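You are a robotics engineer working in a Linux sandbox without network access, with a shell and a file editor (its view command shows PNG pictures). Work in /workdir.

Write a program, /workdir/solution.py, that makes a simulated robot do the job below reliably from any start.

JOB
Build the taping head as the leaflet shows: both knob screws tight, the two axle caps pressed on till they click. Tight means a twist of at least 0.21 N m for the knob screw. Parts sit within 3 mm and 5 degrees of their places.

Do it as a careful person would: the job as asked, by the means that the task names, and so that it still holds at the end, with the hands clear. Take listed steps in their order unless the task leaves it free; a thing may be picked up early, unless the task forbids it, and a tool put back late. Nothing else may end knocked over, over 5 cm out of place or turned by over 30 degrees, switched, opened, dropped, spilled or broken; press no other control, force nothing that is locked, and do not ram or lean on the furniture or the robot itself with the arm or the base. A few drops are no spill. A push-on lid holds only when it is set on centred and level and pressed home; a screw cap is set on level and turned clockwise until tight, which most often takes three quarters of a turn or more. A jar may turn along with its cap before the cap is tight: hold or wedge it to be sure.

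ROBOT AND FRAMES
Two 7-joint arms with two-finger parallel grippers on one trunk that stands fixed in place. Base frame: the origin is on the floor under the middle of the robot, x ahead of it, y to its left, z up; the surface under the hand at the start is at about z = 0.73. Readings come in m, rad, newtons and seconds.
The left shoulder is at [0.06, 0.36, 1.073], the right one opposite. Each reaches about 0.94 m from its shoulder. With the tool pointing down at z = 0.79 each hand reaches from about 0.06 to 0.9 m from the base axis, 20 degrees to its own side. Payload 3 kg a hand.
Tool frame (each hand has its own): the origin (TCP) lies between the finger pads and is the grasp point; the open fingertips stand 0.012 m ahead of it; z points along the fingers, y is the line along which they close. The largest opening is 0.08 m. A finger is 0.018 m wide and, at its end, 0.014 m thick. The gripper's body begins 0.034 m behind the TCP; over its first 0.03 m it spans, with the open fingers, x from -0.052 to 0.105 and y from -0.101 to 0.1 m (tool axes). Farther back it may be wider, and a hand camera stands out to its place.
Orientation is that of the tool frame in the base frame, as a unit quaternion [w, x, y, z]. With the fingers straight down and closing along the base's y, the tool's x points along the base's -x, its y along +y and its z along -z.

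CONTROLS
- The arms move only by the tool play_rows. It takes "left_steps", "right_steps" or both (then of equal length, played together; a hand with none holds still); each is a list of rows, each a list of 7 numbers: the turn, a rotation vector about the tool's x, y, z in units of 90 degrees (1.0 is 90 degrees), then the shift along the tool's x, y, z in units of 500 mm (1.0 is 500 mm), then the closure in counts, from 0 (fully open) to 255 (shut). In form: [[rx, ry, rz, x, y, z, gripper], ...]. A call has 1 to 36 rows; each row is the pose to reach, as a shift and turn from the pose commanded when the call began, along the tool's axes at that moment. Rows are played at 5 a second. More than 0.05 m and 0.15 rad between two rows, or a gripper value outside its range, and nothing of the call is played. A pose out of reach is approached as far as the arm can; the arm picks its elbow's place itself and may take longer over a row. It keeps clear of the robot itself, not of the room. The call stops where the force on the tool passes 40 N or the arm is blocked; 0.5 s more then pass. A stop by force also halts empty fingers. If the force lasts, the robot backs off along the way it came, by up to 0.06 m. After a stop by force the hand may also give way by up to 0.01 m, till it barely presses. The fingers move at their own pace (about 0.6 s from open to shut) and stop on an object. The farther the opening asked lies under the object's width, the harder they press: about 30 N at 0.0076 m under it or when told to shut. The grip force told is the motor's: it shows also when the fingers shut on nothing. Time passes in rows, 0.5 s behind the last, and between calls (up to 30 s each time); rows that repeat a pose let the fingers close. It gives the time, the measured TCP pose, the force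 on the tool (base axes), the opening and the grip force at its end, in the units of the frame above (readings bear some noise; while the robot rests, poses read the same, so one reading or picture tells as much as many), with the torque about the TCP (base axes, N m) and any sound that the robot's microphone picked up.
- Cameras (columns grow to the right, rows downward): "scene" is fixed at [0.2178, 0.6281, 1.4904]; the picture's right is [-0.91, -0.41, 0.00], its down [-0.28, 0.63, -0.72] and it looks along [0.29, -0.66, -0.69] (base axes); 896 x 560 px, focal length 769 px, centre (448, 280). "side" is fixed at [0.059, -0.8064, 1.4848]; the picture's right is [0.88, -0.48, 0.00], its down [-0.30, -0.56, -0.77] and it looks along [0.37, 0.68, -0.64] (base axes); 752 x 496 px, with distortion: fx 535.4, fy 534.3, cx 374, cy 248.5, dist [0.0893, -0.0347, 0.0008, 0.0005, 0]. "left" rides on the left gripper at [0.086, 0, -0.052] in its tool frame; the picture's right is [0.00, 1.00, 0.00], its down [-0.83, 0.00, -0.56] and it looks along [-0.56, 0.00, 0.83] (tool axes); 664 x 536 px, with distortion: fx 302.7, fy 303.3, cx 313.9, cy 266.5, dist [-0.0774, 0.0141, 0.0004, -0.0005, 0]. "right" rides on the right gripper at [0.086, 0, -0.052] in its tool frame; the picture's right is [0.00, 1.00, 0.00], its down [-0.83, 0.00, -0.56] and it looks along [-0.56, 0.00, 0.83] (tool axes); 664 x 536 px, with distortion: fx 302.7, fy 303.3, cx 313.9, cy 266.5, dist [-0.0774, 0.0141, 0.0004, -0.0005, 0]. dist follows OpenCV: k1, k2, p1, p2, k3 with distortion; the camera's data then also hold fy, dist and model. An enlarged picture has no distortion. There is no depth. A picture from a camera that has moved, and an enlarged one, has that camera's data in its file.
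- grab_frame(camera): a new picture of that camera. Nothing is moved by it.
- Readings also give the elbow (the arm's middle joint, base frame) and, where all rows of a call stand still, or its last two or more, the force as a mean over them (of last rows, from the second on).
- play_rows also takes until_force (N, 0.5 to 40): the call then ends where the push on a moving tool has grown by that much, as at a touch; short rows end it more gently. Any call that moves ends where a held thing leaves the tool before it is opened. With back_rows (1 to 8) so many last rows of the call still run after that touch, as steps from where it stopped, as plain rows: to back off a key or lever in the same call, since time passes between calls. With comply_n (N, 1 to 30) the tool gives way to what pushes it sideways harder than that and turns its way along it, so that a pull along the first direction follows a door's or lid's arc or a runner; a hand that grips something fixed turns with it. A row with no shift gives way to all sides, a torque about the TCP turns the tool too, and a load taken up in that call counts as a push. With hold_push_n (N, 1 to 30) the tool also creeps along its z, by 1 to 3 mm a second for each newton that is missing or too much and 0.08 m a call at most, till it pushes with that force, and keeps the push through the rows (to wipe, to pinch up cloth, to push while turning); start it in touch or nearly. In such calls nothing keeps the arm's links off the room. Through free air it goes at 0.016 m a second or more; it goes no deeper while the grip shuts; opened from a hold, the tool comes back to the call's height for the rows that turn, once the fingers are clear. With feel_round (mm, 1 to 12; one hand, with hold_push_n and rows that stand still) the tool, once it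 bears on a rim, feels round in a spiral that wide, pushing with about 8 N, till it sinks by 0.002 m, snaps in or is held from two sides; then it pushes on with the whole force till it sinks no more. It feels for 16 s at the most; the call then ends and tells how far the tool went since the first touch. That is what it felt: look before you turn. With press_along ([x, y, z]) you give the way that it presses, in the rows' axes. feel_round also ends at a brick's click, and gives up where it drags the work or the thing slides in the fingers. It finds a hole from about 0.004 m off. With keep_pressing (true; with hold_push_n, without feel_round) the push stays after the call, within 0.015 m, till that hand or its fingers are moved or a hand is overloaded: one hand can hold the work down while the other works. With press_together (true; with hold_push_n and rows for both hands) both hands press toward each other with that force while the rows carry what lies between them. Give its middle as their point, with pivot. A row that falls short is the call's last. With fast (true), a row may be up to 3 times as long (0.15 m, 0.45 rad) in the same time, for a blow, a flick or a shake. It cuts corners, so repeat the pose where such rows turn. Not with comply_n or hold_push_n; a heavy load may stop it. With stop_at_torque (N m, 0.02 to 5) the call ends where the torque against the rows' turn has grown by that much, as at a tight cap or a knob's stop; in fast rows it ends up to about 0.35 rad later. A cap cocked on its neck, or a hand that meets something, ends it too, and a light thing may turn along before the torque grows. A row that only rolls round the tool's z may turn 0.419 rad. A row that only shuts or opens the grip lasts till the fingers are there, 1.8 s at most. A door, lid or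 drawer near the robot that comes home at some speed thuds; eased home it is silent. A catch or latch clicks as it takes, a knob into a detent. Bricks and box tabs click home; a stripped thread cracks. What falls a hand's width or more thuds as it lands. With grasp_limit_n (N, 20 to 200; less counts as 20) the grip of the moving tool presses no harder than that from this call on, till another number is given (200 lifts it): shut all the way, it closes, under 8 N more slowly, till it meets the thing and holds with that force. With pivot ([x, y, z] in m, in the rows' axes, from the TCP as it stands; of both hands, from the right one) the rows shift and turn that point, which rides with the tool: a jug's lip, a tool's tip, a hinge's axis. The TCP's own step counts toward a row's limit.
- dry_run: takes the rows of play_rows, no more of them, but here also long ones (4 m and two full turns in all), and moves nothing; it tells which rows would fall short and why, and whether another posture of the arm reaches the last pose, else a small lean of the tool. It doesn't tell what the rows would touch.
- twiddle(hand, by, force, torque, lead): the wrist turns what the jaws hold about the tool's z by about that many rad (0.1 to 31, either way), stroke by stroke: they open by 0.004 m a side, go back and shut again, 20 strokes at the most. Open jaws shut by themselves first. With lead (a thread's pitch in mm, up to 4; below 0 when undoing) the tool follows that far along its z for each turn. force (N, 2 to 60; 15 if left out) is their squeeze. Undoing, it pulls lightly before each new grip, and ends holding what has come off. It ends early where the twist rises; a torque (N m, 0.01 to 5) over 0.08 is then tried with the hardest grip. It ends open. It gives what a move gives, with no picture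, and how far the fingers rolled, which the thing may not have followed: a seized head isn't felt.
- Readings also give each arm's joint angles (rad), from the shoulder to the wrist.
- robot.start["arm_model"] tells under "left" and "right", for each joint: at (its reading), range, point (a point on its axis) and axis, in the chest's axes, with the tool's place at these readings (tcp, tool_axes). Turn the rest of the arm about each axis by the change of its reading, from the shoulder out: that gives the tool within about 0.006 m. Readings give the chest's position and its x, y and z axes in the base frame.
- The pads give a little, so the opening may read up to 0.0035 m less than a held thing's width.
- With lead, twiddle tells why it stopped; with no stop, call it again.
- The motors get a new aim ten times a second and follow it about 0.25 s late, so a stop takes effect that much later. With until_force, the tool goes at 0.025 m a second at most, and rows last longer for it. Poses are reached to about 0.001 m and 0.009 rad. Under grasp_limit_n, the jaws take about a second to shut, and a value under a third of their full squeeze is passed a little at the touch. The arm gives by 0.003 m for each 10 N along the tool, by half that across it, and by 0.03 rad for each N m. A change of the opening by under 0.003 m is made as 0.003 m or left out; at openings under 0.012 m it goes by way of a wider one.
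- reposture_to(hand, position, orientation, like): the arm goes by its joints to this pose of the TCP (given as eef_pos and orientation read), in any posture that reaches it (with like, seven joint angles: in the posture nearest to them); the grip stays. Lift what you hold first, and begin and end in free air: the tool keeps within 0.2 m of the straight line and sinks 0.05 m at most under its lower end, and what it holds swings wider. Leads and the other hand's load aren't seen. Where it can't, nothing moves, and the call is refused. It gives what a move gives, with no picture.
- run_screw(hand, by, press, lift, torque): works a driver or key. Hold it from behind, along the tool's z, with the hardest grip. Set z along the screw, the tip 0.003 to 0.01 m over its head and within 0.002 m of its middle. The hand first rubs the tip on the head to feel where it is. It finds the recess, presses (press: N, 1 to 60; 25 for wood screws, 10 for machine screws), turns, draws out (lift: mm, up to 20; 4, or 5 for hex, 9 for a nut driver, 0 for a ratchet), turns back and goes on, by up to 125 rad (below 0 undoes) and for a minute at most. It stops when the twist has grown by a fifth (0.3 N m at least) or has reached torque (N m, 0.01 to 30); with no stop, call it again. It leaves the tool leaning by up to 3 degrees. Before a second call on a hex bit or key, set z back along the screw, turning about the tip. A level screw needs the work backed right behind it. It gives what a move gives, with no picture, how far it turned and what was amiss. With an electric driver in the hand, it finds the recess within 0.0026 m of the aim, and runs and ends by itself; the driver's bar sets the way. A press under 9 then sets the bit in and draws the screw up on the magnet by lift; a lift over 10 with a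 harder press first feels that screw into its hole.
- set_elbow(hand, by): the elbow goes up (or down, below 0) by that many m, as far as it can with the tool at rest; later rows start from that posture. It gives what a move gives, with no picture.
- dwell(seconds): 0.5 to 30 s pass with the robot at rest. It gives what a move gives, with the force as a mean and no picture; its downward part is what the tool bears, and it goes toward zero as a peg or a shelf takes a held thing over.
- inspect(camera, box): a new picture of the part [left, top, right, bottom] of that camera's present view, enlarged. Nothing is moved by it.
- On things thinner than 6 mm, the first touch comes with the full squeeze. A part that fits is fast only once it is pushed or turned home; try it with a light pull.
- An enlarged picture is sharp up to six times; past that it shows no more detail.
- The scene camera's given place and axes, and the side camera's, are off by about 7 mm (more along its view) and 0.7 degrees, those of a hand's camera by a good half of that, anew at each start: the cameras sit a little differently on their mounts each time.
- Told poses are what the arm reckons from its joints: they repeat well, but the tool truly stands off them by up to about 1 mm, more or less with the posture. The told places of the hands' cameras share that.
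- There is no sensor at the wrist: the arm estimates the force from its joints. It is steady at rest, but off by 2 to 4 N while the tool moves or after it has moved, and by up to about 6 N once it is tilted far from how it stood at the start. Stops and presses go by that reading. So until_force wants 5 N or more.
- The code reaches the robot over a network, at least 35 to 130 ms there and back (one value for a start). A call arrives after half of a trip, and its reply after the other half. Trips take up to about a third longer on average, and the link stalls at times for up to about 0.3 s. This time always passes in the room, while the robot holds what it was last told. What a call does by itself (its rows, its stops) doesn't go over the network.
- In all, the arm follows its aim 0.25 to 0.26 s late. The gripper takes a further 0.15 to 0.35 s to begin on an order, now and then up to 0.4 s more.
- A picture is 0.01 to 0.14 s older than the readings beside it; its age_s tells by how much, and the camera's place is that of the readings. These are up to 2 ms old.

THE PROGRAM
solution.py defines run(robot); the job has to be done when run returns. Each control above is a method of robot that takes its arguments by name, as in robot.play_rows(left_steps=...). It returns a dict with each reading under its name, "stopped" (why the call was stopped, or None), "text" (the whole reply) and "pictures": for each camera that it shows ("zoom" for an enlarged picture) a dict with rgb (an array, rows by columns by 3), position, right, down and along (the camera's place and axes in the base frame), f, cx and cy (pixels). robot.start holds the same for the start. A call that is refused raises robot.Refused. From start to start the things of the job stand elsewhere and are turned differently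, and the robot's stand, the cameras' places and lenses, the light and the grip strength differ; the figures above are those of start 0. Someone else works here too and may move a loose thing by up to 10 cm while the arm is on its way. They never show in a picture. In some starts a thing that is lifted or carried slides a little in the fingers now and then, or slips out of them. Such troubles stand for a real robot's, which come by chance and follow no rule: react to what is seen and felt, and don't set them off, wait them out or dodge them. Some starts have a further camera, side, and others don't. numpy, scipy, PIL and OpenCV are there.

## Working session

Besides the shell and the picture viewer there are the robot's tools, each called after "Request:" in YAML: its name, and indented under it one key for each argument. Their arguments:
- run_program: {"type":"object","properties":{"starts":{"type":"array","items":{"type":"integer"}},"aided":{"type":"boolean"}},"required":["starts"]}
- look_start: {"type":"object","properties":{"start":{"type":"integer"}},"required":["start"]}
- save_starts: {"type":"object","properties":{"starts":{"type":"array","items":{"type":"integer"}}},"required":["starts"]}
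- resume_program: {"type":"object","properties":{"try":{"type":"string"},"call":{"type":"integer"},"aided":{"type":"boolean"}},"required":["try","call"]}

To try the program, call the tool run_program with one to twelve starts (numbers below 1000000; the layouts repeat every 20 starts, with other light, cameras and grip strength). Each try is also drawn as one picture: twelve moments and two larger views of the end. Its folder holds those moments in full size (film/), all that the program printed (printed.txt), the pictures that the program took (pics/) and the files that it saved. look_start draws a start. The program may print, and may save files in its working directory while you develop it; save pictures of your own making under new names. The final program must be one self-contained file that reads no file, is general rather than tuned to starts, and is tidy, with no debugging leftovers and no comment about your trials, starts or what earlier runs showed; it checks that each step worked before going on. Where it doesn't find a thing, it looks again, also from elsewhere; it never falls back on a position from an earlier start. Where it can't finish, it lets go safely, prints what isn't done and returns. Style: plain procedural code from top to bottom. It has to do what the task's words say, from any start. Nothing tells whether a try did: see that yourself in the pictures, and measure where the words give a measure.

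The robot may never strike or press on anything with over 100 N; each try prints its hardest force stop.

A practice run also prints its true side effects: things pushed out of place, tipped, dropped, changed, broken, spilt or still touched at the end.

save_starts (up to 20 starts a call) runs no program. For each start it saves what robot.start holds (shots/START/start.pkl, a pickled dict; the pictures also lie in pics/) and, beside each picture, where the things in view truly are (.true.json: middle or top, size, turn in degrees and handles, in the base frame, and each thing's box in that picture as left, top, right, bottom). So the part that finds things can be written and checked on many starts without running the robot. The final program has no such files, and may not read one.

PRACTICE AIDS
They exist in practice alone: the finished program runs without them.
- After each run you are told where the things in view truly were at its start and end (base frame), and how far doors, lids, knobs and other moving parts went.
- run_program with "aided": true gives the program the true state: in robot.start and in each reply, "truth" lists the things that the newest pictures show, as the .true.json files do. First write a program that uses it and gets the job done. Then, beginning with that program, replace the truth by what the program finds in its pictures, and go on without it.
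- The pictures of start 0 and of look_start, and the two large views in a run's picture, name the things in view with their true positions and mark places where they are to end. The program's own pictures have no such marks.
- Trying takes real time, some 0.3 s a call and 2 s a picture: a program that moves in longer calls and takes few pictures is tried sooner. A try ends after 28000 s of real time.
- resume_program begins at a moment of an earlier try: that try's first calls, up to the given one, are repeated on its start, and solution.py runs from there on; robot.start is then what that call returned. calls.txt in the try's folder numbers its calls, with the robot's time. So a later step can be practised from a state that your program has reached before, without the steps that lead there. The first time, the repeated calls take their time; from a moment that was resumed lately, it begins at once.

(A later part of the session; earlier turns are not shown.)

```bash
cd /workdir; cat src/40_plan.py src/50_search.py
```

```text
# ---------------------------------------------------------------- planning

# How each kind is held: the point that the pads' ends close on, and the height
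# on it that the fingertips have to stay above.
HOLDS = {"guide": ((0, 0, 51), 0), "wiper": ((0, 0, 51), 0), "press": ((0, 0, 44), 0), "sleeve": ((0, 0, 53), 0),
         "chute": ((0, 1.5, 51), 0), "plate": ((0, -2, 15), 8), "lower bush": ((0, 0, 12), 6.5),
         "upper bush": ((0, 0, 16), 10.5), "screw": ((0, 0, 27), 16), "cap": ((0, 0, 8), 2.5)}
JAW_PLAY = 0.012
ROUND = set(HOLDS) - {"chute", "plate"}
# The tilts, and heights over the table, at which a fallen thing may be let go to settle nearer to upright.
TIPPED = {"cap": [(25, 0), (105, 0), (105, 8)], "screw": [(65.5, 0), (100, 0), (100, 8), (110, 4)],
          "lower bush": [(50, 0), (50, 6), (118.5, 0), (125, 8)], "upper bush": [(100, 12)]}
SPINS = np.array([pose(rotation=turn("z", a * DEG)) for a in range(0, 360, 10)])


def opening_for(kind, grip):
    """How far the jaws open to pass round a thing."""
    points = carry(inv(grip), MODELS[kind]["skin"])
    in_the_way = (np.abs(points[:, 0]) < 0.011) & (points[:, 2] < 0.0115)
    return 2 * np.abs(points[in_the_way, 1]).max() + JAW_PLAY


def grips_for(kind, T, askew=False):
    """Tool poses, in a thing's frame, by which it can be taken as it stands or lies."""
    point, floor = HOLDS[kind]
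    depths, rocked = [0.006], np.eye(3)
    if upright(T) or kind == "plate":
        T, yaw, level = np.eye(4), 0.0, floor * MM
        sides = {"chute": (0, 90, 180, 270), "plate": (0, 180)}.get(kind, (0,))
        turns = list(itertools.product(sides, (0, 10, -10, 20, -20, 30, -30, 45, -45)))
        depths += [0.015] * (point[2] > 40)
    else:
        inverted = lean(T) < 20 * DEG
        yaw = heading(T[:3, 1]) - np.pi / 2 if inverted else heading(T[:3, 2])
        level = max(TABLE_Z, carry(T, MODELS[kind]["skin"])[:, 2].min()) + 2 * MM
        turns = list(itertools.product((0, 180), (-50, -45, -35, -30, -25, -15, 0, 15, 25, 30, 35, 45, 50)))
        if askew and not inverted:
            turns += itertools.product([a for a in range(0, 360, 15) if a % 180], (0, -20, 20, 40))
        if kind == "chute" and not inverted:
            rocked = Rotation.from_rotvec(-wrap(4 * heading(T[2])) / 4 * T[:3, 2]).as_matrix()
        elif kind == "cap" and not inverted:
            point = (0, 0, 11)
        elif kind == "lower bush":
            point = (0, 0, 3)
        elif kind == "upper bush" and inverted:
            point, level = (0, 0, 6), level + 4.5 * MM
    tools = [pose(carry(T, np.array(point) * MM), rocked @ pointing(yaw + a * DEG, tilt * DEG)) @ pose([0, 0, -depth])
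             for a, tilt in turns for depth in depths if not tilt or depth == depths[0]]
    grips = [inv(T) @ aloft(tool, hand_boxes(FULL_OPENING)[[0, 3]], level) for tool in tools]
    return [grip for grip in grips if opening_for(kind, grip) < FULL_OPENING]


def room_cost(tool, boxes, points):
    """What it costs to have the hand here: nothing in the clear, endless where it would touch."""
    points = points[norm(points[:, :2] - carry(tool, [0, 0, -0.14])[:2]) < 0.13 + 0.15 * np.sin(lean(tool))]
    room = min(clearance(raised(tool, 0.004), boxes[:6], points), clearance(tool, boxes[6:], points))
    return 0.012 / room - 0.6 if room > 0.003 else np.inf


def arm_cost(hand, tools):
    """What each of these tool poses costs the arm: little when easy, endless when it is out of the question."""
    roll = np.abs(yaw_of(hand, tools) - mid_yaw(hand, tools[:, :3, 3]))
    strain = np.maximum(0, (roll / DEG - 90) / 60)
    lifted = tools.copy()
    lifted[:, 2, 3] = np.maximum(tools[:, 2, 3], CLEAR_Z + 0.03)
    for span in (norm(wrist(hand, T) - SHOULDER[hand]) for T in (tools, lifted)):
        folded = np.interp(span, (0.11, 0.2, 0.24, 0.3), (1.11, 1.0, 0.35, 0))
        strain = np.max([strain, folded, (span - 0.62) / 0.085], axis=0)
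    strain = np.maximum(strain, 1.1 - forearm_room(hand, tools) / 0.025)
    crowding = np.maximum(0, 0.38 - norm(tools[:, :2, 3] - SHOULDER[OTHER[hand]][:2])) / 0.06
    nearest = np.min([distance_to(thing, wrist(hand, tools)) for thing in without(ARMS[hand]["held"])], axis=0)
    crowding += np.maximum(0, 0.06 + 0.08 * np.sin(lean(tools)) - nearest) / 0.05
    misses = np.zeros(len(tools))
    for T in (T for whose, T in MISSES if whose == hand):
        apart = [norm(tools[:, :2, 3] - T[:2, 3]) / 0.03, norm(tools[:, :3, 2] - T[:3, 2]) / 0.2,
                 norm(tools[:, :3, 1] - T[:3, 1]) / 0.7]
        misses += np.exp(-np.square(apart).sum(0))
    cost = 2 * strain ** 2 + crowding ** 2 + 0.1 * roll + (lean(tools) / (30 * DEG)) ** 2 + 3 * misses
    return np.where((strain < 1.1) & (misses < 1.7), cost, np.inf)


def rated(kind, poses, grip, points):
    """For each hand, the poses of a thing at which this grip keeps off the points, the cheapest first."""
    poses = np.array(poses)
    if kind in ROUND and lean(poses[0]) < 20 * DEG:
        poses = (poses[:, None] @ SPINS).reshape(-1, 4, 4)
    boxes, tools = hand_boxes(opening_for(kind, grip)), poses @ grip
    shallow = norm(grip[:3, 3] - np.array(HOLDS[kind][0]) * MM) > 0.014
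    by_the_ends = abs(grip[2, 1]) if kind in ROUND else abs(grip[0, 1]) * upright(poses[0])
    flaw = 0.7 * shallow + 6 * by_the_ends
    costs = np.array([arm_cost(hand, tools) + flaw for hand in HANDS])
    costs[:, (tools[:, 2, 2] > -np.cos(67 * DEG)) | (lowest(tools, boxes[:6]) < TABLE_Z + MM)
          | (lowest(tools, boxes[6:]) < TABLE_Z + 0.006)] = np.inf
    for i in np.nonzero(costs.min(0) < np.inf)[0]:
        costs[:, i] += room_cost(tools[i], boxes, points)
    return {hand: [(cost[i], poses[i]) for i in np.argsort(cost) if cost[i] < np.inf]
            for hand, cost in zip(HANDS, costs)}


def options(kind, starts, goals, others, straight=False):
    """Ways to take a thing from a start to a goal, as (hand, grip, rated starts, rated goals)."""
    ways, points = [], obstacles(others)
    for grip in grips_for(kind, starts[0], askew=abs(tilt_of(goals[0]) - tilt_of(starts[0])) < 10):
        if straight and lean(grip) > DEG:
            continue
        if len(starts) > len(goals) and not any(rated(kind, goals, grip, points).values()):
            continue
        takes = rated(kind, starts, grip, points)
        if any(takes.values()):
            puts = rated(kind, goals, grip, points)
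            ways += [(hand, grip, takes[hand], puts[hand]) for hand in HANDS if takes[hand] and puts[hand]]
    return ways


def unlike(choices):
    """The choices that differ clearly from the first."""
    first = choices[0][1]
    return [(cost, T) for cost, T in choices
            if norm(T[:3, 3] - first[:3, 3]) > 0.02 or norm(untwist(inv(first) @ T)[3:]) > 25 * DEG]


def visit(kind, T, grip):
    """The tool's way down to a thing at T and up again with it."""
    over = aloft(T @ grip, boxes_round(opening_for(kind, grip), kind, grip))
    return [over, T @ grip, over]


def aspects(thing):
    """A thing's pose, and the other way to read it if it lies and both its ends are alike."""
    T, height = thing["T"], MODELS[thing["kind"]]["height"]
    flip = pose(height * UP, turn("x" if thing["kind"] in ROUND else "y", np.pi))
    return [T] if upright(T) or height < 0.05 else [T, T @ flip]


def choose(robot, candidates, goals, straight=False):
    """The easiest way within reach to take one of the things to a goal: thing, hand and tool pose."""
    ways = [(thing, *way) for thing in candidates if goals for T in aspects(thing)
            for way in options(thing["kind"], [T], goals, without(thing), straight)]
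    for _ in range(60):
        ways = [way for way in ways if way[3] and way[4]]
        if not ways:
            break
        ways.sort(key=lambda w: w[3][0][0] + w[4][0][0] + 0.3 * is_parked(w[1]))
        thing, hand, grip, takes, puts = ways[0]
        make_room(robot, hand)
        fetch, bring = (visit(thing["kind"], choices[0][1], grip) for choices in (takes, puts))
        if not in_reach(robot, hand, fetch):
            takes[:] = unlike(takes)
        elif not in_reach(robot, hand, fetch + bring):
            puts[:] = unlike(puts)
        else:
            thing["T"] = takes[0][1]
            return thing, hand, thing["T"] @ grip
    return None


def as_it_rests(thing):
    """The tilt, of those at which its kind rests on the table, that is nearest to the thing's own."""
    return min((rest[0] for rest in RESTS[thing["kind"]]), key=lambda tilt: abs(tilt - tilt_of(thing["T"])))


def free_spots():
    """Roomy spots on the table, some for each hand and some for both."""
    grid = np.array(list(itertools.product(*(np.arange(a, b, 0.02) for a, b in TABLE["area"].T))))
    room = cKDTree(obstacles(THINGS)[::3, :2]).query(grid)[0]
    grid, room = grid[room > 0.045], room[room > 0.045]
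    awkward = [np.maximum(0, np.abs(norm(grid - SHOULDER[hand][:2]) - 0.52) - 0.08) for hand in HANDS]
    spots = []
    for effort in (*awkward, np.maximum(*awkward)):
        wanted = len(spots) + 3
        for spot in grid[np.argsort(effort - np.minimum(room, 0.2))]:
            if len(spots) < wanted and all(norm(spot - other) > 0.08 for other in spots):
                spots.append(spot)
    return spots


def free_places(thing, tilt):
    """Poses in which a thing may be put down on the table with this tilt."""
    kind = thing["kind"]
    spin = -heading(-thing["T"][2]) / DEG if kind == "chute" and tilt else 0
    yaws = [0] if kind in ROUND and abs(tilt - 90) > 70 else range(0, 360, 30)
    points = obstacles(without(thing))
    poses = [resting(kind, tilt, spot, yaw * DEG, spin) for spot in free_spots() for yaw in yaws]
    return [T for T in poses if clearance(T, MODELS[kind]["box"], points) > 0.015]


def stopovers(thing, tilt, goals):
    """Free places from which a thing is easily taken on to a goal."""
    places = free_places(thing, tilt)
    ways = options(thing["kind"], places, goals, without(thing)) if places and goals else []
    if not ways:
        return []
    totals, poses = map(np.array, zip(*((cost + puts[0][0], T) for _, _, takes, puts in ways for cost, T in takes)))
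    alike = slice(2 if thing["kind"] in ROUND else 0, 4)
    easy = poses[totals < totals.min() + 1.5][:, :, alike]
    return [place for place in places if np.abs(easy - place[:, alike]).max((1, 2)).min() < 1e-6]


def stages(thing, goals):
    """Places that bring a part nearer to its goal, the best first, each with the thing that they lie on."""
    kind, tilt = thing["kind"], as_it_rests(thing)
    stands = block_holes() if kind == "screw" else stopovers(thing, 0, goals)
    yield stands, things("block")[0] if kind == "screw" else None
    if upright(thing["T"]):
        return
    yield stopovers(thing, tilt, stands), None
    for lesser, height in TIPPED.get(kind, ()):
        if lesser < tilt - 10:
            tipped = [raised(T, height * MM) for T in free_places(thing, lesser)]
            yield tipped, None
            yield stopovers(thing, tilt, tipped[::2]), None


def is_on_frame(thing):
    return (np.abs(carry(inv(head()["T"]), middle(thing))[:2]) < [0.125, 0.075]).all()


def next_move(robot, kind, seat):
    """What to do next to get a part of this kind on its seat.

    That is the move itself where it can be made. Else the part is stood up or
    taken to a better place first, or freed from the head or from a neighbour.
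    Gives thing, hand, tool pose, the goals and the thing that they lie on.
    """
    goals = [head()["T"] @ seat]
    parts = sorted(things(kind), key=lambda thing: tilt_of(thing["T"]))
    plan = choose(robot, [thing for thing in parts if kind != "screw" or upright(thing["T"])], goals, kind == "screw")
    if plan:
        return *plan, goals, head()
    for thing in parts:
        for places, host in stages(thing, goals):
            plan = choose(robot, [thing], places)
            if plan:
                return *plan, places, host
    strays = [thing for thing in parts if is_on_frame(thing)]
    if strays and tip_frame(robot):
        look_for(robot, strays)
        return next_move(robot, kind, seat)
    for thing in parts:
        for blocker in blockers(thing):
            places = free_places(blocker, as_it_rests(blocker))
            places = [T for T in places if norm(T[:2, 3] - thing["T"][:2, 3]) > 0.14]
            plan = choose(robot, [blocker], places)
            if plan:
                return *plan, places, None
    if any(free(robot, thing) for free in (rake, shift_head) for thing in parts):
        return next_move(robot, kind, seat)
    raise Trouble(f"no way was found to take the {NAMES[kind]} to its place")


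def cost_to_take(thing, points):
    takes = (rated(thing["kind"], [thing["T"]], grip, points) for grip in grips_for(thing["kind"], thing["T"], True))
    return min((choices[0][0] for by_hand in takes for choices in by_hand.values() if choices), default=np.inf)


def blockers(thing):
    """The loose neighbours of a thing, first those without which it could be taken."""
    def distance(neighbour):
        return norm(skin_of(neighbour)[:, :2] - middle(thing)[:2]).min()

    near = [other for other in without(thing) if other["kind"] in HOLDS and distance(other) < 0.11
            and not (other["kind"] == "screw" and upright(other["T"]))]
    return sorted(near, key=lambda other: (cost_to_take(thing, obstacles(without(thing, other))), distance(other)))


# --------------------------------------------------------------- searching

KIT = {"block": 1, "plate": 1, "press": 1, "wiper": 1, "chute": 1, "sleeve": 2, "guide": 3,
       "upper bush": 1, "lower bush": 1, "screw": 2, "cap": 2}
LOOKOUTS = [(0.44, 0.40), (0.66, 0.38), (0.66, 0.12), (0.42, 0.10)]
LOOKOUT_Z = TABLE_Z + 0.295
SURVEY_YAWS = (0, -50 * DEG, 40 * DEG)


def measure_thing(view, thing, reach=4):
    """Measures a thing that stands or lies about where it was. Tells whether it is there."""
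    kind, others = thing["kind"], without(thing)
    fair, good = (0.55, 0.7) if kind in ("head", "block") else (0.7, 0.82)
    floor = min(TABLE_Z - 0.002, skin_of(thing)[:, 2].min())
    for rocking in (4, 0.1) if lean(thing["T"]) > 2 * DEG else (0.1,):
        freedom = (5, 5, 2, 0.2, 0.2, 3) if kind == "head" else (5, 5, 0.5, rocking, rocking, 8)
        T, share = fit(kind, thing["T"], [view], freedom, reach, others)
        if carry(T, MODELS[kind]["skin"])[:, 2].min() > floor:
            break
    if share < good:
        starts = [pose([x, y, 0]) @ thing["T"] for x, y in itertools.product((0, -0.005, 0.005), repeat=2)]
        beside, better = clearest(fit(kind, start, [view], freedom, 3, others) for start in starts)
        if better >= good:
            T, share = beside, better
    if share >= fair:
        thing["T"] = T
    return share >= fair


def is_there(robot, hand, thing, reach=4):
    return measure_thing(look(robot, hand, skin_of(thing)), thing, reach)


def measure_grip(robot, hand):
    """Sees whether the held thing has slid or turned in the fingers, and by how much."""
    arm = ARMS[hand]
    thing = arm["held"]
    kind, T, axes = thing["kind"], thing["T"], arm["tool"][:3, :3]
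    views = [look(robot, hand, skin_of(thing))]
    T, share = fit(kind, T, views, (0.3, 0.3, 0.3, 0.2, 0.2, 0.2), 1, (), axes)
    if share < 0.9:
        starts = [raised(T, -drop) for drop in (0, 0.005, 0.01, 0.015)]
        for freedom in ((1, 0.3, 4, 0.3, 0.5, 0.3), (3, 0.5, 4, 1, 8, 1)):
            moved, better = clearest(fit(kind, start, views, freedom, 3, (), axes) for start in starts)
            if better > max(0.6, share + 0.08):
                T, share = moved, better
    if share > 0.6:
        arm["grip"] = inv(T) @ arm["tool"]
        follow()


def shows(view, thing):
    """Whether most of a thing ought to be seen in a view."""
    return covered(skin_of(thing), view, without(thing)).mean() < 0.4


def gone(views, spot, least):
    """The things round a spot that should show in the views and have less support; nudged ones are noted anew."""
    lost = []
    for thing in without(*things("easel"), *things("block")):
        if thing.get("sure") or norm(skin_of(thing)[:, :2] - spot[:2]).min() > 0.22:
            continue
        seeing = [view for view in views if shows(view, thing)]
        if not seeing:
            continue
        T, share = fit(thing["kind"], thing["T"], seeing, (3, 3, 0.5, 0.1, 0.1, 3), 3, without(thing))
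        if share < least:
            lost.append(thing)
        elif share > 0.65 and norm((T - thing["T"])[:3, 3]) > 0.003:
            thing["T"] = T
    return lost


def survey(robot, yaw):
    """Pictures of the whole table from both hands."""
    views = []
    for hand in HANDS:
        make_room(robot, hand)
        for x, y in LOOKOUTS:
            lookout = pose([x, SIDE[hand] * y - 0.04, 1.0], pointing(SIDE[hand] * yaw, 15 * DEG))
            if travel(robot, hand, aloft(lookout, boxes_of(hand), LOOKOUT_Z)):
                views.append(look(robot, hand))
    return views


def free_hand(point):
    """The empty hand that is best placed to look at a point."""
    empty = [hand for hand in HANDS if not ARMS[hand]["held"]]
    return min(empty, key=lambda hand: norm(point - SHOULDER[hand]) + 0.15 * is_parked(hand))


def views_round(robot, hand, point, turns, points=None):
    """Pictures from over a point, with the hand turned and tilted in these ways."""
    make_room(robot, hand)
    out = (point - SHOULDER[hand])[:2]
    over = np.r_[SHOULDER[hand][:2] + unit(out) * np.clip(norm(out), 0.33, 0.68), TABLE_Z + 0.25]
    boxes, solids = boxes_of(hand), obstacles(things("easel"))
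    for yaw, tilt in turns:
        T = pose(over, pointing(mid_yaw(hand, over) + SIDE[hand] * yaw * DEG, tilt * DEG))
        if clearance(T, boxes, solids) < 0.02:
            T = aloft(T, boxes, LOOKOUT_Z)
        if travel(robot, hand, T):
            yield look(robot, hand, points)


def confirmed(robot, candidates, count, certain):
    """Up to so many of the candidates; those that score less than certain are looked at closely first."""
    chosen, doubts = [], 0
    for thing in candidates:
        if len(chosen) == count or doubts == count + 5:
            break
        if any(norm(middle(thing) - middle(other)) < 0.015 for other in without(*things("head")) + chosen):
            continue
        if thing["score"] < certain:
            doubts += 1
            spot = middle(thing)
            views = views_round(robot, free_hand(spot), spot, [(0, 0), (90, 0)], skin_of(thing))
            if not any(measure_thing(view, thing, 5) for view in views):
                continue
        chosen.append(thing)
    return chosen


def trace(robot, thing, views, area):
    """Finds a lost thing in the views; where it does not show, they are added to from all over the table."""
    for yaw in (*SURVEY_YAWS, None):
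        for found in confirmed(robot, find(thing["kind"], views, THINGS, area, True) if views else [], 1, np.inf):
            thing.update(sure=norm(middle(found) - middle(thing)) < 0.005, T=found["T"])
            return
        if yaw and thing["kind"] != "plate" and tip_frame(robot):
            views.clear()
        if yaw is not None:
            views += survey(robot, yaw)
            area = TABLE_AREA
    raise Trouble(f"the {NAMES[thing['kind']]} was not found again")


def look_for(robot, lost):
    """Finds things again, and any that they have knocked rather than only hidden."""
    spot = middle(lost[0])
    THINGS[:] = without(*lost)
    views = list(views_round(robot, free_hand(spot), spot, [(100, 5), (0, 5), (-100, 5)]))
    knocked = gone(views, spot, 0.5)
    THINGS[:] = without(*knocked)
    for k, thing in sorted(enumerate(lost + knocked), key=lambda entry: entry[1]["kind"] != "head"):
        if k < len(lost) or any(shows(view, thing) for view in views):
            trace(robot, thing, views, spot[:2] + [[-0.24], [0.24]] if len(views) <= 3 else TABLE_AREA)
        THINGS.append(thing)


def set_cameras(robot):
    """Calibrates both hand cameras on the bare frame."""
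    turns = [(130, 0), (65, -12), (0, 15), (-60, 0), (-120, 0)]
    for hand in reversed(HANDS):
        for _ in range(3):
            views = list(views_round(robot, hand, middle(head()), turns, skin_of(head())))
            if calibrate(hand, head(), views) < 0.5 * MM:
                break
            ARMS[hand]["mount"] = CAMERA_ON_TOOL
            look_for(robot, [head()])
        else:
            raise Trouble("the cameras could not be calibrated")


def missing():
    return [kind for kind, count in {"head": 1, "easel": 1, **KIT}.items() if len(things(kind)) < count]


def take_stock(robot):
    """Finds the frame, the easel and all the parts."""
    views = []
    for yaw in SURVEY_YAWS:
        views += survey(robot, yaw)
        if not things("easel"):
            THINGS.extend(find_easel(views))
        if not things("head"):
            THINGS.extend(find("head", views, THINGS)[:1])
            if not things("head"):
                continue
            set_cameras(robot)
        for kind, count in KIT.items():
            if len(things(kind)) < count:
                candidates = find(kind, views, THINGS, fallen=yaw != 0)
                THINGS.extend(confirmed(robot, candidates, count - len(things(kind)), 1.15))
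        if not missing():
            easel = skin_of(things("easel")[0])
            near, far, centre = obstacles(THINGS)[:, 0].min() + 0.03, easel[:, 0].min(), easel[:, 1].mean()
            TABLE["area"] = np.array([[near, centre - 0.54], [far + 0.02, centre + 0.54]])
            return
    raise Trouble(f"the {NAMES[missing()[0]]} was not found")
```

```bash
cd /workdir; cat dev/w.py; cat dev/sum.py; cat dev/build.py
```

```text
# ---- development wrapper
import pickle, time, sys, functools, traceback, os
np.set_printoptions(precision=4, suppress=True, linewidth=200)
DEV = {"calls": 0, "t": 0, "depth": 0, "pics": 0, "truth": []}
RESUME = None
STOP_AFTER = None
MAX_CALLS = 900
KINDS = {'head frame':'head','spacer sleeve':'sleeve','guide roller':'guide','wiper roller':'wiper','press roller':'press','flanged bush':'bush','tape chute':'chute','cover plate':'plate','knob screw':'screw','axle cap':'cap'}
_print = print
_log = open("log.txt", "w")
def say(*a):
    _print(f"[{DEV['calls']} {DEV['t']:.0f}s]" + " " * DEV["depth"], *a, file=_log, flush=True)
class Proxy:
    def __init__(self, robot):
        self.r, self.start, self.Refused = robot, robot.start, robot.Refused
    def __getattr__(self, name):
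        def call(**k):
            DEV["calls"] += 1
            if DEV["calls"] > MAX_CALLS: raise RuntimeError("too many calls")
            try: reply = getattr(self.r, name)(**k)
            except self.r.Refused as e:
                say("REFUSED", name, str(e)[:300]); raise
            DEV["t"] = reply.get("time", DEV["t"])
            if name in ("inspect", "grab_frame"): DEV["pic"] = list(reply["pictures"].values())[0]
            if reply.get("truth"): DEV["truth"] = reply["truth"]
            lines = [l for l in reply["text"].split("\n") if l and not l.startswith(("stops so far", "left_", "right_", "chest", "time", "left joints", "right joints"))]
            h = k.get("hand") or ("left" if "left_steps" in k else "right")
            if name == "dry_run":
                if "every row is in reach" not in reply["text"]: say("dry", h, reply["text"][:160].replace("\n", " "))
            elif name not in ("inspect", "grab_frame") and (name != "play_rows" or reply["stopped"] or len(k) > 1 or "ound" in reply["text"] or "out of reach" in reply["text"] or "hear" in reply["text"]):
                say(name, {a: b for a, b in k.items() if not a.endswith("steps")}, "|", " / ".join(lines)[:600], "| F", reply[h + "_wrist_force"], "M", reply[h + "_moment"], "gap", reply[h + "_finger_gap"], "z", reply[h + "_eef_pos"][2])
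            return reply
        return call
def brief(a):
    if isinstance(a, dict) and "kind" in a: return f"{a['kind']}@{middle(a).round(3)}"
    if isinstance(a, np.ndarray) and a.shape == (4, 4): return f"{a[:3,3].round(4)}y{heading(a[:2,1])/DEG-90:.0f}t{lean(a)/DEG:.1f}"
    if isinstance(a, (list, tuple)): return "(" + ", ".join(brief(x) for x in a[:5]) + ")"
    if isinstance(a, dict): return "{}"
    if isinstance(a, Proxy): return ""
    return str(a)
def traced(name, enter=True):
    f = globals()[name]
    def g(*a, **k):
        if enter: say(">", name, *[brief(x) for x in a])
        DEV["depth"] += 1; t0 = time.process_time()
        try: r = f(*a, **k)
        finally: DEV["depth"] -= 1
        say("<", name, "=", brief(r), f"cpu{time.process_time()-t0:.1f}")
        return r
    globals()[name] = g
_fit = fit
def overlay(view, kind, T, others, name):
    im = np.clip(view["image"][:, :, ::-1], 0, 255).astype(np.uint8).copy()
    e = visible_edges(kind, T, view, others)
    for u, v in project(view, carry(T, e[:, :3])): cv2.circle(im, (int(u * 16), int(v * 16)), 14, (255, 0, 255), -1, cv2.LINE_AA, 4)
    cv2.imwrite(name, im, [cv2.IMWRITE_JPEG_QUALITY, 80])
    return len(e)
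def fit(kind, start, views, freedom, reach, others=(), axes=np.eye(3)):
    T, share = _fit(kind, start, views, freedom, reach, others, axes)
    who = sys._getframe(1).f_code.co_name
    if who not in ("<genexpr>", "<listcomp>", "measure_grip", "calibrate", "find", "find_easel") and (who != "gone" or share < 0.55) or who == "<genexpr>" and sys._getframe(4).f_code.co_name == "gap_over" and start[2, 3] < sys._getframe(4).f_locals["place"][2, 3] + 1e-4:
        m = MODELS[kind]["middle"]
        d = (carry(T, m) - carry(start, m)) @ axes / MM
        r = Rotation.from_matrix(axes.T @ T[:3, :3] @ start[:3, :3].T @ axes).as_rotvec() / DEG
        n = overlay(views[0], kind, T, others, f"o{DEV['calls']:04d}_{kind.replace(' ', '')}.jpg")
        say(f"fit {who.replace('<genexpr>', 'seated')} {kind} share {share:.2f} n{n} d{d.round(1)} r{r.round(1)}")
    return T, share
for _n in ("take", "put", "look_for", "set_aside", "leave", "take_stock", "tighten", "click_on", "tip_frame", "shift_head", "rake"): traced(_n)
for _n in ("next_move", "calibrate", "gap_over", "finish", "line_up", "grasp", "confirmed"): traced(_n, False)
DROPS = {}
_clearest = clearest
def clearest(fits):
    r = _clearest(fits)
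    if sys._getframe(1).f_code.co_name == "measure_thing": say(f"  MULTI {r[1]:.2f} d{((r[0][:3,3]-sys._getframe(1).f_locals['thing']['T'][:3,3])/MM).round(1)}")
    return r
_measure_grip = measure_grip
def measure_grip(robot, hand):
    arm = ARMS[hand]; thing = arm["held"]; before = thing["T"]; m = MODELS[thing["kind"]]["middle"]
    _measure_grip(robot, hand)
    axes = arm["tool"][:3, :3]
    d = (carry(thing["T"], m) - carry(before, m)) @ axes / MM
    r = Rotation.from_matrix(axes.T @ thing["T"][:3, :3] @ before[:3, :3].T @ axes).as_rotvec() / DEG
    near = [t for t in DEV["truth"] if norm(np.array(t["centre"]) - middle(thing)) < 0.03 and KINDS.get(t["name"], "?") in thing["kind"]]
    tr = f"TRUE d{((np.array(near[0]['centre']) - middle(thing)) @ axes / MM).round(1)} tilt {near[0]['tilt']} vs {tilt_of(thing['T']):.1f}" if near else ""
    share = support(thing["kind"], thing["T"], [DEV["view"]])
    n = overlay(DEV["view"], thing["kind"], thing["T"], (), f"o{DEV['calls']:04d}_{thing['kind'].replace(' ', '')}.jpg")
    say(f"fit grip {thing['kind']} share {share:.2f} n{n} d{d.round(1)} r{r.round(1)}", tr)
_look = look
def look(*a, **k):
    DEV["view"] = _look(*a, **k); return DEV["view"]
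_take = take
def take(robot, hand, thing, grip):
    r = _take(robot, hand, thing, grip)
    drop = DROPS.pop(DEV.get("step"), None) if r else None
    if isinstance(drop, float):
        arm = ARMS[hand]; make_room(robot, hand)
        goal = head()["T"] @ pose(np.array(STEPS[DEV["step"]][1]) * MM)
        T = arm["tool"].copy(); T[:2, 3] += drop * (goal[:2, 3] - thing["T"][:2, 3])
        way = between(arm["tool"], T, 0.03); rows = rows_for(hand, way + [T] * 3)
        for row in rows[-5:]: row[6] = max(0, int(255 * (1 - (arm["opening"] + 0.02) / 0.08)))
        read_arms(robot.play_rows(**{hand + "_steps": rows[-36:]})); arm["closure"] = rows[-1][6]
        say("FORCED DROP", thing["kind"]); let_go(robot, hand); look_for(robot, [thing]); return False
    if drop:
        arm = ARMS[hand]; tilt, height = drop
        T = arm["tool"] @ pose(rotation=turn("y", tilt * DEG))
        move(robot, hand, aloft(T, boxes_of(hand)))
        T = raised(T, TABLE_Z + height - lowest(T, boxes_of(hand)))
        feel(robot, hand, T)
        say("FORCED DROP", thing["kind"]); set_jaws(robot, hand, arm["opening"] + 0.02); let_go(robot, hand); look_for(robot, [thing]); return False
    return r
OFFSETS = {}
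_line_up = line_up
def line_up(robot, hand, host, seat):
    goal = _line_up(robot, hand, host, seat)
    if goal is not None: say("residual", ((ARMS[hand]["held"]["T"][:3, 3] - goal[:3, 3]) / MM).round(1))
    o = OFFSETS.pop(DEV.get("step"), None) if goal is not None and host is head() else None
    if o:
        S = pose([o[0] * MM, o[1] * MM, 0]); move(robot, hand, S @ ARMS[hand]["tool"], rest=3); goal = S @ goal; say("OFFSET", o)
    return goal
_lower = lower
def lower(robot, hand, goal, hole):
    r = _lower(robot, hand, goal, hole); say("lowered", r, ((ARMS[hand]["held"]["T"][:3, 3] - goal[:3, 3]) / MM).round(1)); return r
_travel = travel
def travel(robot, hand, target):
    r = _travel(robot, hand, target)
    if not r: say("travel FAILED", hand, brief(target), "at", brief(ARMS[hand]["tool"]))
    return r
_find = find
def find(kind, *a, **k):
    r = _find(kind, *a, **k)
    if DEV.get("step") is not None:
        pickle.dump((kind, [{q: v[q] for q in v if q != "hsv"} for v in a[0][:3]], a[1:], ARMS, MODELS["head"], DEV["truth"]), open(f"find{DEV['calls']}.pkl", "wb"))
    say("find", kind, [f"{middle(t).round(3)} {t['share']:.2f}/{t['score']:.2f} t{tilt_of(t['T']):.0f}" for t in r[:5]])
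    if DEV.get("step") is not None: say("   truly", [(t["centre"], t["tilt"]) for t in DEV["truth"] if KINDS.get(t["name"], "?") in kind])
    return r
_fit_part = fit_part
def fit_part(robot, kind, place, drop):
    i = STEPS.index((kind, place, drop))
    if RESUME and i < RESUME[1]: return
    if STOP_AFTER is not None and i > STOP_AFTER: return
    pickle.dump((ARMS, THINGS, TABLE, MODELS["head"], DEV["calls"]), open(f"state{i}.pkl", "wb"))
    say(f"===== step {i} {kind}"); DEV["step"] = i
    try: _fit_part(robot, kind, place, drop)
    except Trouble:
        pickle.dump((ARMS, THINGS, TABLE, MODELS["head"], DEV["calls"]), open("state99.pkl", "wb")); raise
_run, _set_up, _take_stock = run, set_up, take_stock
def set_up(robot):
    if not RESUME: return _set_up(robot)
    a, t, tb, MODELS["head"], DEV["calls"] = pickle.load(open(f"/workdir/runs/{RESUME[0]}/state{RESUME[1]}.pkl", "rb"))
    ARMS.update(a); THINGS[:] = t; TABLE.update(tb)
_fetch_early = fetch_early
def fetch_early(robot):
    if not RESUME: _fetch_early(robot)
def take_stock(robot):
    if not RESUME: _take_stock(robot)
def run(robot):
    try: _run(Proxy(robot))
    except Exception:
        say(traceback.format_exc()); _print(traceback.format_exc()[-700:])
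    say("end")
DROPSETS = []
_su = set_up
def set_up(robot):
    if DROPSETS:
        DROPS.update(DROPSETS[int(sum(robot.start["left_joint angles"]) * 1000) % len(DROPSETS)]); say("DROPS", DROPS)
    _su(robot)
RANDOM_DROPS = 0
_su2 = set_up
def set_up(robot):
    if RANDOM_DROPS:
        g = np.random.default_rng(int(robot.start["pictures"]["left"]["rgb"].sum()) % 100000)
        steps = set(g.choice(15, RANDOM_DROPS, replace=False).tolist()) | ({10} if g.random() < 0.5 else set())
        for i in steps: DROPS[i] = float(round(g.uniform(0.2, 0.9), 2)) if g.random() < 0.55 or i == 10 else (float(g.choice([0, 0, 15, -15])), round(g.uniform(0.03, 0.13), 3))
        say("DROPS", DROPS)
    _su2(robot)
LATE_DROPS = 0
_su3 = set_up
def set_up(robot):
    if LATE_DROPS:
        g = np.random.default_rng(int(robot.start["pictures"]["left"]["rgb"].sum()) % 100000)
        steps = set((8 + g.choice(7, LATE_DROPS, replace=False)).tolist()) | {int(g.choice([4, 5])), int(g.choice([12, 14]))}
        for i in steps: DROPS[i] = float(round(g.uniform(0.3, 1.0), 2)) if g.random() < 0.7 else (float(g.choice([0, 0, 15, -15])), round(g.uniform(0.03, 0.13), 3))
        say("DROPS", DROPS)
    _su3(robot)
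FORCE = False
_grips_for = grips_for
def grips_for(kind, T, askew=False):
    g = _grips_for(kind, T, askew)
    return [x for x in g if abs(x[0, 1]) > 0.9] if FORCE and kind == "chute" and upright(T) and DEV.get("step") == 7 else g
_fp2 = fit_part
def fit_part(robot, kind, place, drop):
    if FORCE and STEPS.index((kind, place, drop)) == 12: shift_head(robot, things("cap")[0])
    _fp2(robot, kind, place, drop)

FOOT_DROPS = 0
FOOT = {}
_su4 = set_up
def set_up(robot):
    if FOOT_DROPS:
        g = np.random.default_rng(int(robot.start["pictures"]["left"]["rgb"].sum()) % 100000)
        for i in g.choice([0, 1, 2, 3, 5, 6, 7, 8, 9, 12, 13, 14], FOOT_DROPS, replace=False).tolist(): FOOT[i] = g
        say("FOOT", list(FOOT))
    _su4(robot)
_take2 = take
def take(robot, hand, thing, grip):
    r = _take2(robot, hand, thing, grip)
    if not r or DEV.get("step") not in FOOT or not upright(thing["T"]): return r
    g = FOOT.pop(DEV["step"]); arm = ARMS[hand]; kind = thing["kind"]; E = things("easel")[0]["T"]
    make_room(robot, hand)
    away = unit(E[:3, 2] * [1, 1, 0]); shape = MODELS[kind]; tall = shape["height"] > 0.05
    points = np.vstack([skin_of(o) for o in without(thing)]); loose = np.vstack([skin_of(o) for o in without(thing, things("easel")[0])])
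    best = None
    for _ in range(1500):
        fall = turn("z", g.choice([-1, 1]) * g.uniform(65, 90) * DEG if tall else g.uniform(-30, 30) * DEG) @ away
        R = Rotation.from_rotvec(np.cross(UP, fall) * g.uniform(*((46, 52) if kind in ("press", "chute") else (28, 36) if tall else (15, 45))) * DEG).as_matrix() @ turn("z", g.uniform(0, 7))
        T = pose(carry(E, [-0.1465, g.uniform(-0.17, 0.17), 0]), R)
        T = raised(T, TABLE_Z + (0.001 if tall else g.uniform(0.001, 0.02)) - carry(T, shape["skin"])[:, 2].min())
        T = pose(away * (g.uniform(0.002, 0.005) - carry(inv(E) @ T, shape["skin"])[:, 2].min()) / 0.866) @ T
        tool = T @ arm["grip"]; boxes = hand_boxes(arm["opening"] + 0.012)
        if lowest(tool, boxes) < TABLE_Z + 0.003 or norm(loose[:, :2] - (T[:3, 3] + 0.03 * tall * fall)[:2]).min() < 0.055: continue
        if clearance(tool, boxes, points) < 0.004 or forearm_room(hand, tool) < 0: continue
        c = arm_cost(hand, tool[None])[0]
        if c < np.inf and in_reach(robot, hand, visit(kind, T, arm["grip"])): best = tool; break
    if best is None or not hover(robot, hand, best): say("NO FOOT DROP", kind); return r
    move(robot, hand, raised(best, 0.02)); feel(robot, hand, best)
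    say("FORCED DROP at foot", kind); let_go(robot, hand); look_for(robot, [thing])
    say("FORCED gap to board", round(carry(inv(E), skin_of(thing))[:, 2].min() * 1000, 1), "tilt", round(tilt_of(thing["T"])))
    return False

_approach = approach
def approach(robot, ways, opening, points):
    r = _approach(robot, ways, opening, points)
    say("approach", r and (r[0], brief(r[1][0]), "z", r[1][0][:3, 2].round(2), "d", (r[1][-1] - r[1][0])[:2, 3].round(3))); return r
_play = play
def play(robot, hand, poses, *a, **k):
    r = _play(robot, hand, poses, *a, **k)
    if things("easel"):
        g = forearm_gap(hand, ARMS[hand]["tool"])
        if g < 0.025 or "leant" in r["text"]:
            say("FOREARM", hand, round(g, 3), "LEANT" * ("leant" in r["text"]), brief(ARMS[hand]["tool"]))
            if "leant" in r["text"]: pickle.dump((hand, ARMS, THINGS, MODELS["head"], r[hand + "_joint angles"]), open(f"leant{DEV['calls']}.pkl", "wb"))
    return r
_hover = hover
def hover(robot, hand, T):
    r = _hover(robot, hand, T); g = forearm_gap(hand, T)
    if not r or g < 0.04: say("HOVER", hand, r, round(g, 3), brief(T))
    return r

TOPPLE = []
EXTRA = 2
_fe5 = fetch_early
def fetch_early(robot):
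    _fe5(robot)
    if not TOPPLE or DEV.get("step") is not None: return
    g = np.random.default_rng(int(robot.start["pictures"]["left"]["rgb"].sum()) % 100000)
    extra = [("press", 0, (70,)), ("cap", 0, (70, 160)), ("upper bush", 0, (62, 135)), ("wiper", 0, (70,)), ("lower bush", 0, (70, 118.5)), ("chute", 0, (70,))]
    DEV["step"] = -1
    for kind, k, tilts in TOPPLE + [extra[i] for i in g.choice(len(extra), EXTRA, replace=False)]:
        thing = things(kind)[k]
        for tilt in tilts:
            for attempt in range(3):
                places = [raised(T, 0.005) for T in free_places(thing, tilt)]
                plan = choose(robot, [thing], places); direct = bool(plan)
                if not plan:
                    places = free_places(thing, as_it_rests(thing)); plan = choose(robot, [thing], places)
                if plan and take(robot, plan[1], thing, inv(thing["T"]) @ plan[2]):
                    place = put(robot, plan[1], None, places)
                    if place is None and holds(plan[1]): set_aside(robot, plan[1])
                    else: leave(robot, plan[1], place)
                    if direct: break
            say("TOPPLED", kind, tilt, "->", round(tilt_of(thing["T"])))
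import sys,glob,re
for d in sorted(sum((glob.glob(f'/workdir/runs/{a}*') for a in sys.argv[1:]),[])):
    L=open(d+'/log.txt').read().split('\n'); print('#####',d.split('/')[-1],L[-2][:40], '|', open(d+'/printed.txt').read().strip().replace('\n',' / ')[:200])
    step=''; n=0; L=[re.sub(r'\{.hold_push_n[^}]*\}|/ stopped in row 10.*measured one','hold_push',l) for l in L]
    for l in L:
        l=re.sub(r'the force on the tool changed by as much as was asked; the commanded pose now lies on the row.s line, as far along as the tool got','force',l)
        if '=====' in l: step=l.split('step ')[1]; continue
        m=re.search(r'share ([0-9.]+) n\d+ d\[([^]]*)\] r\[([^]]*)\]',l); show=False
        if m:
            sh=float(m[1]); dd=max(abs(float(x)) for x in m[2].split()); rr=[abs(float(x)) for x in m[3].split()]
            show= sh<0.7 or dd>(4 if 'measure_thing' in l else 1.8) or max(rr[:2])>2
            if 'gone' in l: show=sh<0.35
        elif re.search(r'hold_push|> take .*(cap|screw)' if not step else r'hold_push|40 N|= False|put = None|gap_over = None|FORCED|MULTI|out of reach|FAILED|REFUSED|look_for  |tip_frame  |rake|approach|set_aside  |Error|File |dry |reposture',l): show=True
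        elif 'find' in l and step: show=True
        elif 'stopped' in l and 'twiddle' not in l and not ('screw' in step and 'force |' in l): show=True
        elif 'twiddle' in l and 'stopped' in l and 'torque asked' not in l: show=True
        elif 'heard' in l and 'snap' not in l: show=True
        if show:
            n+=1
            if n<=int(__import__('os').environ.get('N',25)): print(' ',step,'|',re.sub(r'\s+',' ',l)[:230])
    if n>25: print('  ...',n)
import sys,glob
core=''.join(open(f).read() for f in sorted(glob.glob('/workdir/src/*.py')))
open('/workdir/dev/core.py','w').write(core)
extra=''.join('\n'+(open('/workdir/dev/'+f).read() if f.endswith('.py') else f+'\n') for f in sys.argv[1:])
open('/workdir/solution.py','w').write(core+extra)
```

```bash
cd /workdir; grep -n "left the tool" runs/046_start178*/log.txt | cut -c1-420; echo; grep -h "left the tool" runs/0[34]*/log.txt | sed 's/.*| \(.*left the tool[^|]*\)|.*gap \([0-9.]*\).*/\2 \1/' | cut -c1-200 | sort | awk '{print $1}' | tr '\n' ' '; echo; grep -n "40 N" runs/046_start175*/log.txt | cut -c1-400
```

```text
270:[390 551s]  play_rows {} | stopped in row 8 (left hand): the held thing left the tool; the commanded pose is now the measured one | F [1.4, 0.3, -2.9] M [0.3, 0.3, -0.23] gap 0.0289 z 0.8383

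0.0 0.0 0.0 0.0 0.0 0.0 0.0 0.0 0.0 0.0 0.0 0.0 0.0 0.0 0.0 0.0 0.0 0.0 0.0 0.0 0.0 0.0 0.0 0.0 0.0 0.0 0.0 0.0 0.0 0.0 0.0 0.0 0.0 0.0 0.0 0.0 0.0 0.0 0.0 0.0 0.0 0.0 0.0 0.0 0.0 0.0 0.0 0.0 0.0 0.0 0.0 0.0 0.0 0.0 0.0 0.0 0.0 0.0 0.0 0.0 0.0 0.0 0.0 0.0 0.0 0.0 0.0 0.0 0.0 0.0 0.0 0.0 0.0 0.0048 0.0078 0.0126 0.0195 0.0272 0.0289 0.0371 
871:[1257 2116s]  play_rows {'until_force': 28} | heard: snap / stopped in row 4 (left hand): the force on the tool passed its limit at 40 N (the readings are from after the stop); the commanded pose is now the measured one | F [1.0, 0.0, -2.4] M [0.28, 0.17, 0.13] gap 0.017 z 0.83
```

```bash
cd /workdir; f=$(ls -d runs/046_start178*); n=$(grep -n "left the tool" $f/log.txt | tail -1 | cut -d: -f1); sed -n "$((n-8)),$((n+45))p" $f/log.txt | cut -c1-260
```

```text
[377 533s] < finish = True cpu0.4
[377 533s] ===== step 7 chute
[379 533s] < next_move = (chute@[0.552 0.605 0.74 ], left, [0.5725 0.5966 0.7518]y-21t45.2, ([0.5245 0.0561 0.7436]y-181t0.0), head@[0.522 0.01  0.78 ]) cpu0.1
[379 533s] > take  left chute@[0.552 0.605 0.74 ] [-0.0007 -0.0104  0.0551]y-270t45.7
[384 541s]  fit measure_thing chute share 1.00 n82 d[-0.7  0.4  0.3] r[ 0.2 -0.8 -0. ]
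[386 543s]  fit measure_thing chute share 1.00 n82 d[ 0.4 -0.2  0.1] r[-0.1 -0.1  0. ]
[388 547s]   play_rows {'until_force': 10} |  | F [0.8, 0.4, -1.2] M [0.16, 0.16, -0.23] gap 0.0714 z 0.7515
[389 549s]  < grasp = True cpu0.0
[390 551s]  play_rows {} | stopped in row 8 (left hand): the held thing left the tool; the commanded pose is now the measured one | F [1.4, 0.3, -2.9] M [0.3, 0.3, -0.23] gap 0.0289 z 0.8383
[390 551s] < take = True cpu0.2
[390 551s] > put  left head@[0.522 0.01  0.78 ] ([-0.002  -0.046   0.0133]y0t0.0)
[393 557s]  < line_up = None cpu0.0
[393 557s] < put = None cpu0.0
[396 560s]   fit measure_thing head share 0.83 n1037 d[-0.3 -0.3  0.8] r[-0.   0.   0.1]
[397 560s]   fit seated chute share 0.29 n87 d[-0.1 -0.2 -0. ] r[ 0.1 -0.   0.1]
[398 560s]   fit seated chute share 0.24 n91 d[ 0.2 -0.1 -0.3] r[0.  0.1 0.1]
[398 560s]  < gap_over = 0.0842972005656365 cpu1.0
[401 568s]   play_rows {'until_force': 10} |  | F [1.0, 0.1, -0.3] M [-0.11, 0.06, -0.38] gap 0.0701 z 0.8827
[402 569s]  < grasp = False cpu0.0
[405 572s]   fit measure_thing head share 0.82 n1025 d[ 0.1  0.2 -0.1] r[ 0.1 -0.   0. ]
[406 572s]   fit seated chute share 0.27 n105 d[-0.4 -0.3 -1.6] r[ 0.1 -0.   0.3]
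[407 572s]   fit seated chute share 0.24 n107 d[-0.2  0.2 -1.4] r[-0.  -0.2 -0.1]
[407 572s]  < gap_over = 0.08347337137763378 cpu1.0
[410 581s]   play_rows {'until_force': 10} |  | F [1.1, 0.3, -1.1] M [0.05, -0.07, -0.48] gap 0.0699 z 0.882
[411 582s]  < grasp = False cpu0.0
[414 585s]   fit measure_thing head share 0.83 n1020 d[-0.  -0.1 -0. ] r[ 0.  0. -0.]
[415 585s]   fit seated chute share 0.30 n105 d[-0.4 -0.1 -1. ] r[-0.  -0.   0.2]
[416 585s]   fit seated chute share 0.23 n106 d[-0.6 -0.5 -0.6] r[ 0.1 -0.1  0.1]
[416 585s]  < gap_over = 0.08280880387726586 cpu1.0
[419 593s]   play_rows {'until_force': 10} |  | F [-0.8, 0.5, -4.0] M [-0.23, -0.18, -0.26] gap 0.0699 z 0.881
[420 595s]  < grasp = False cpu0.0
[424 603s] end
```

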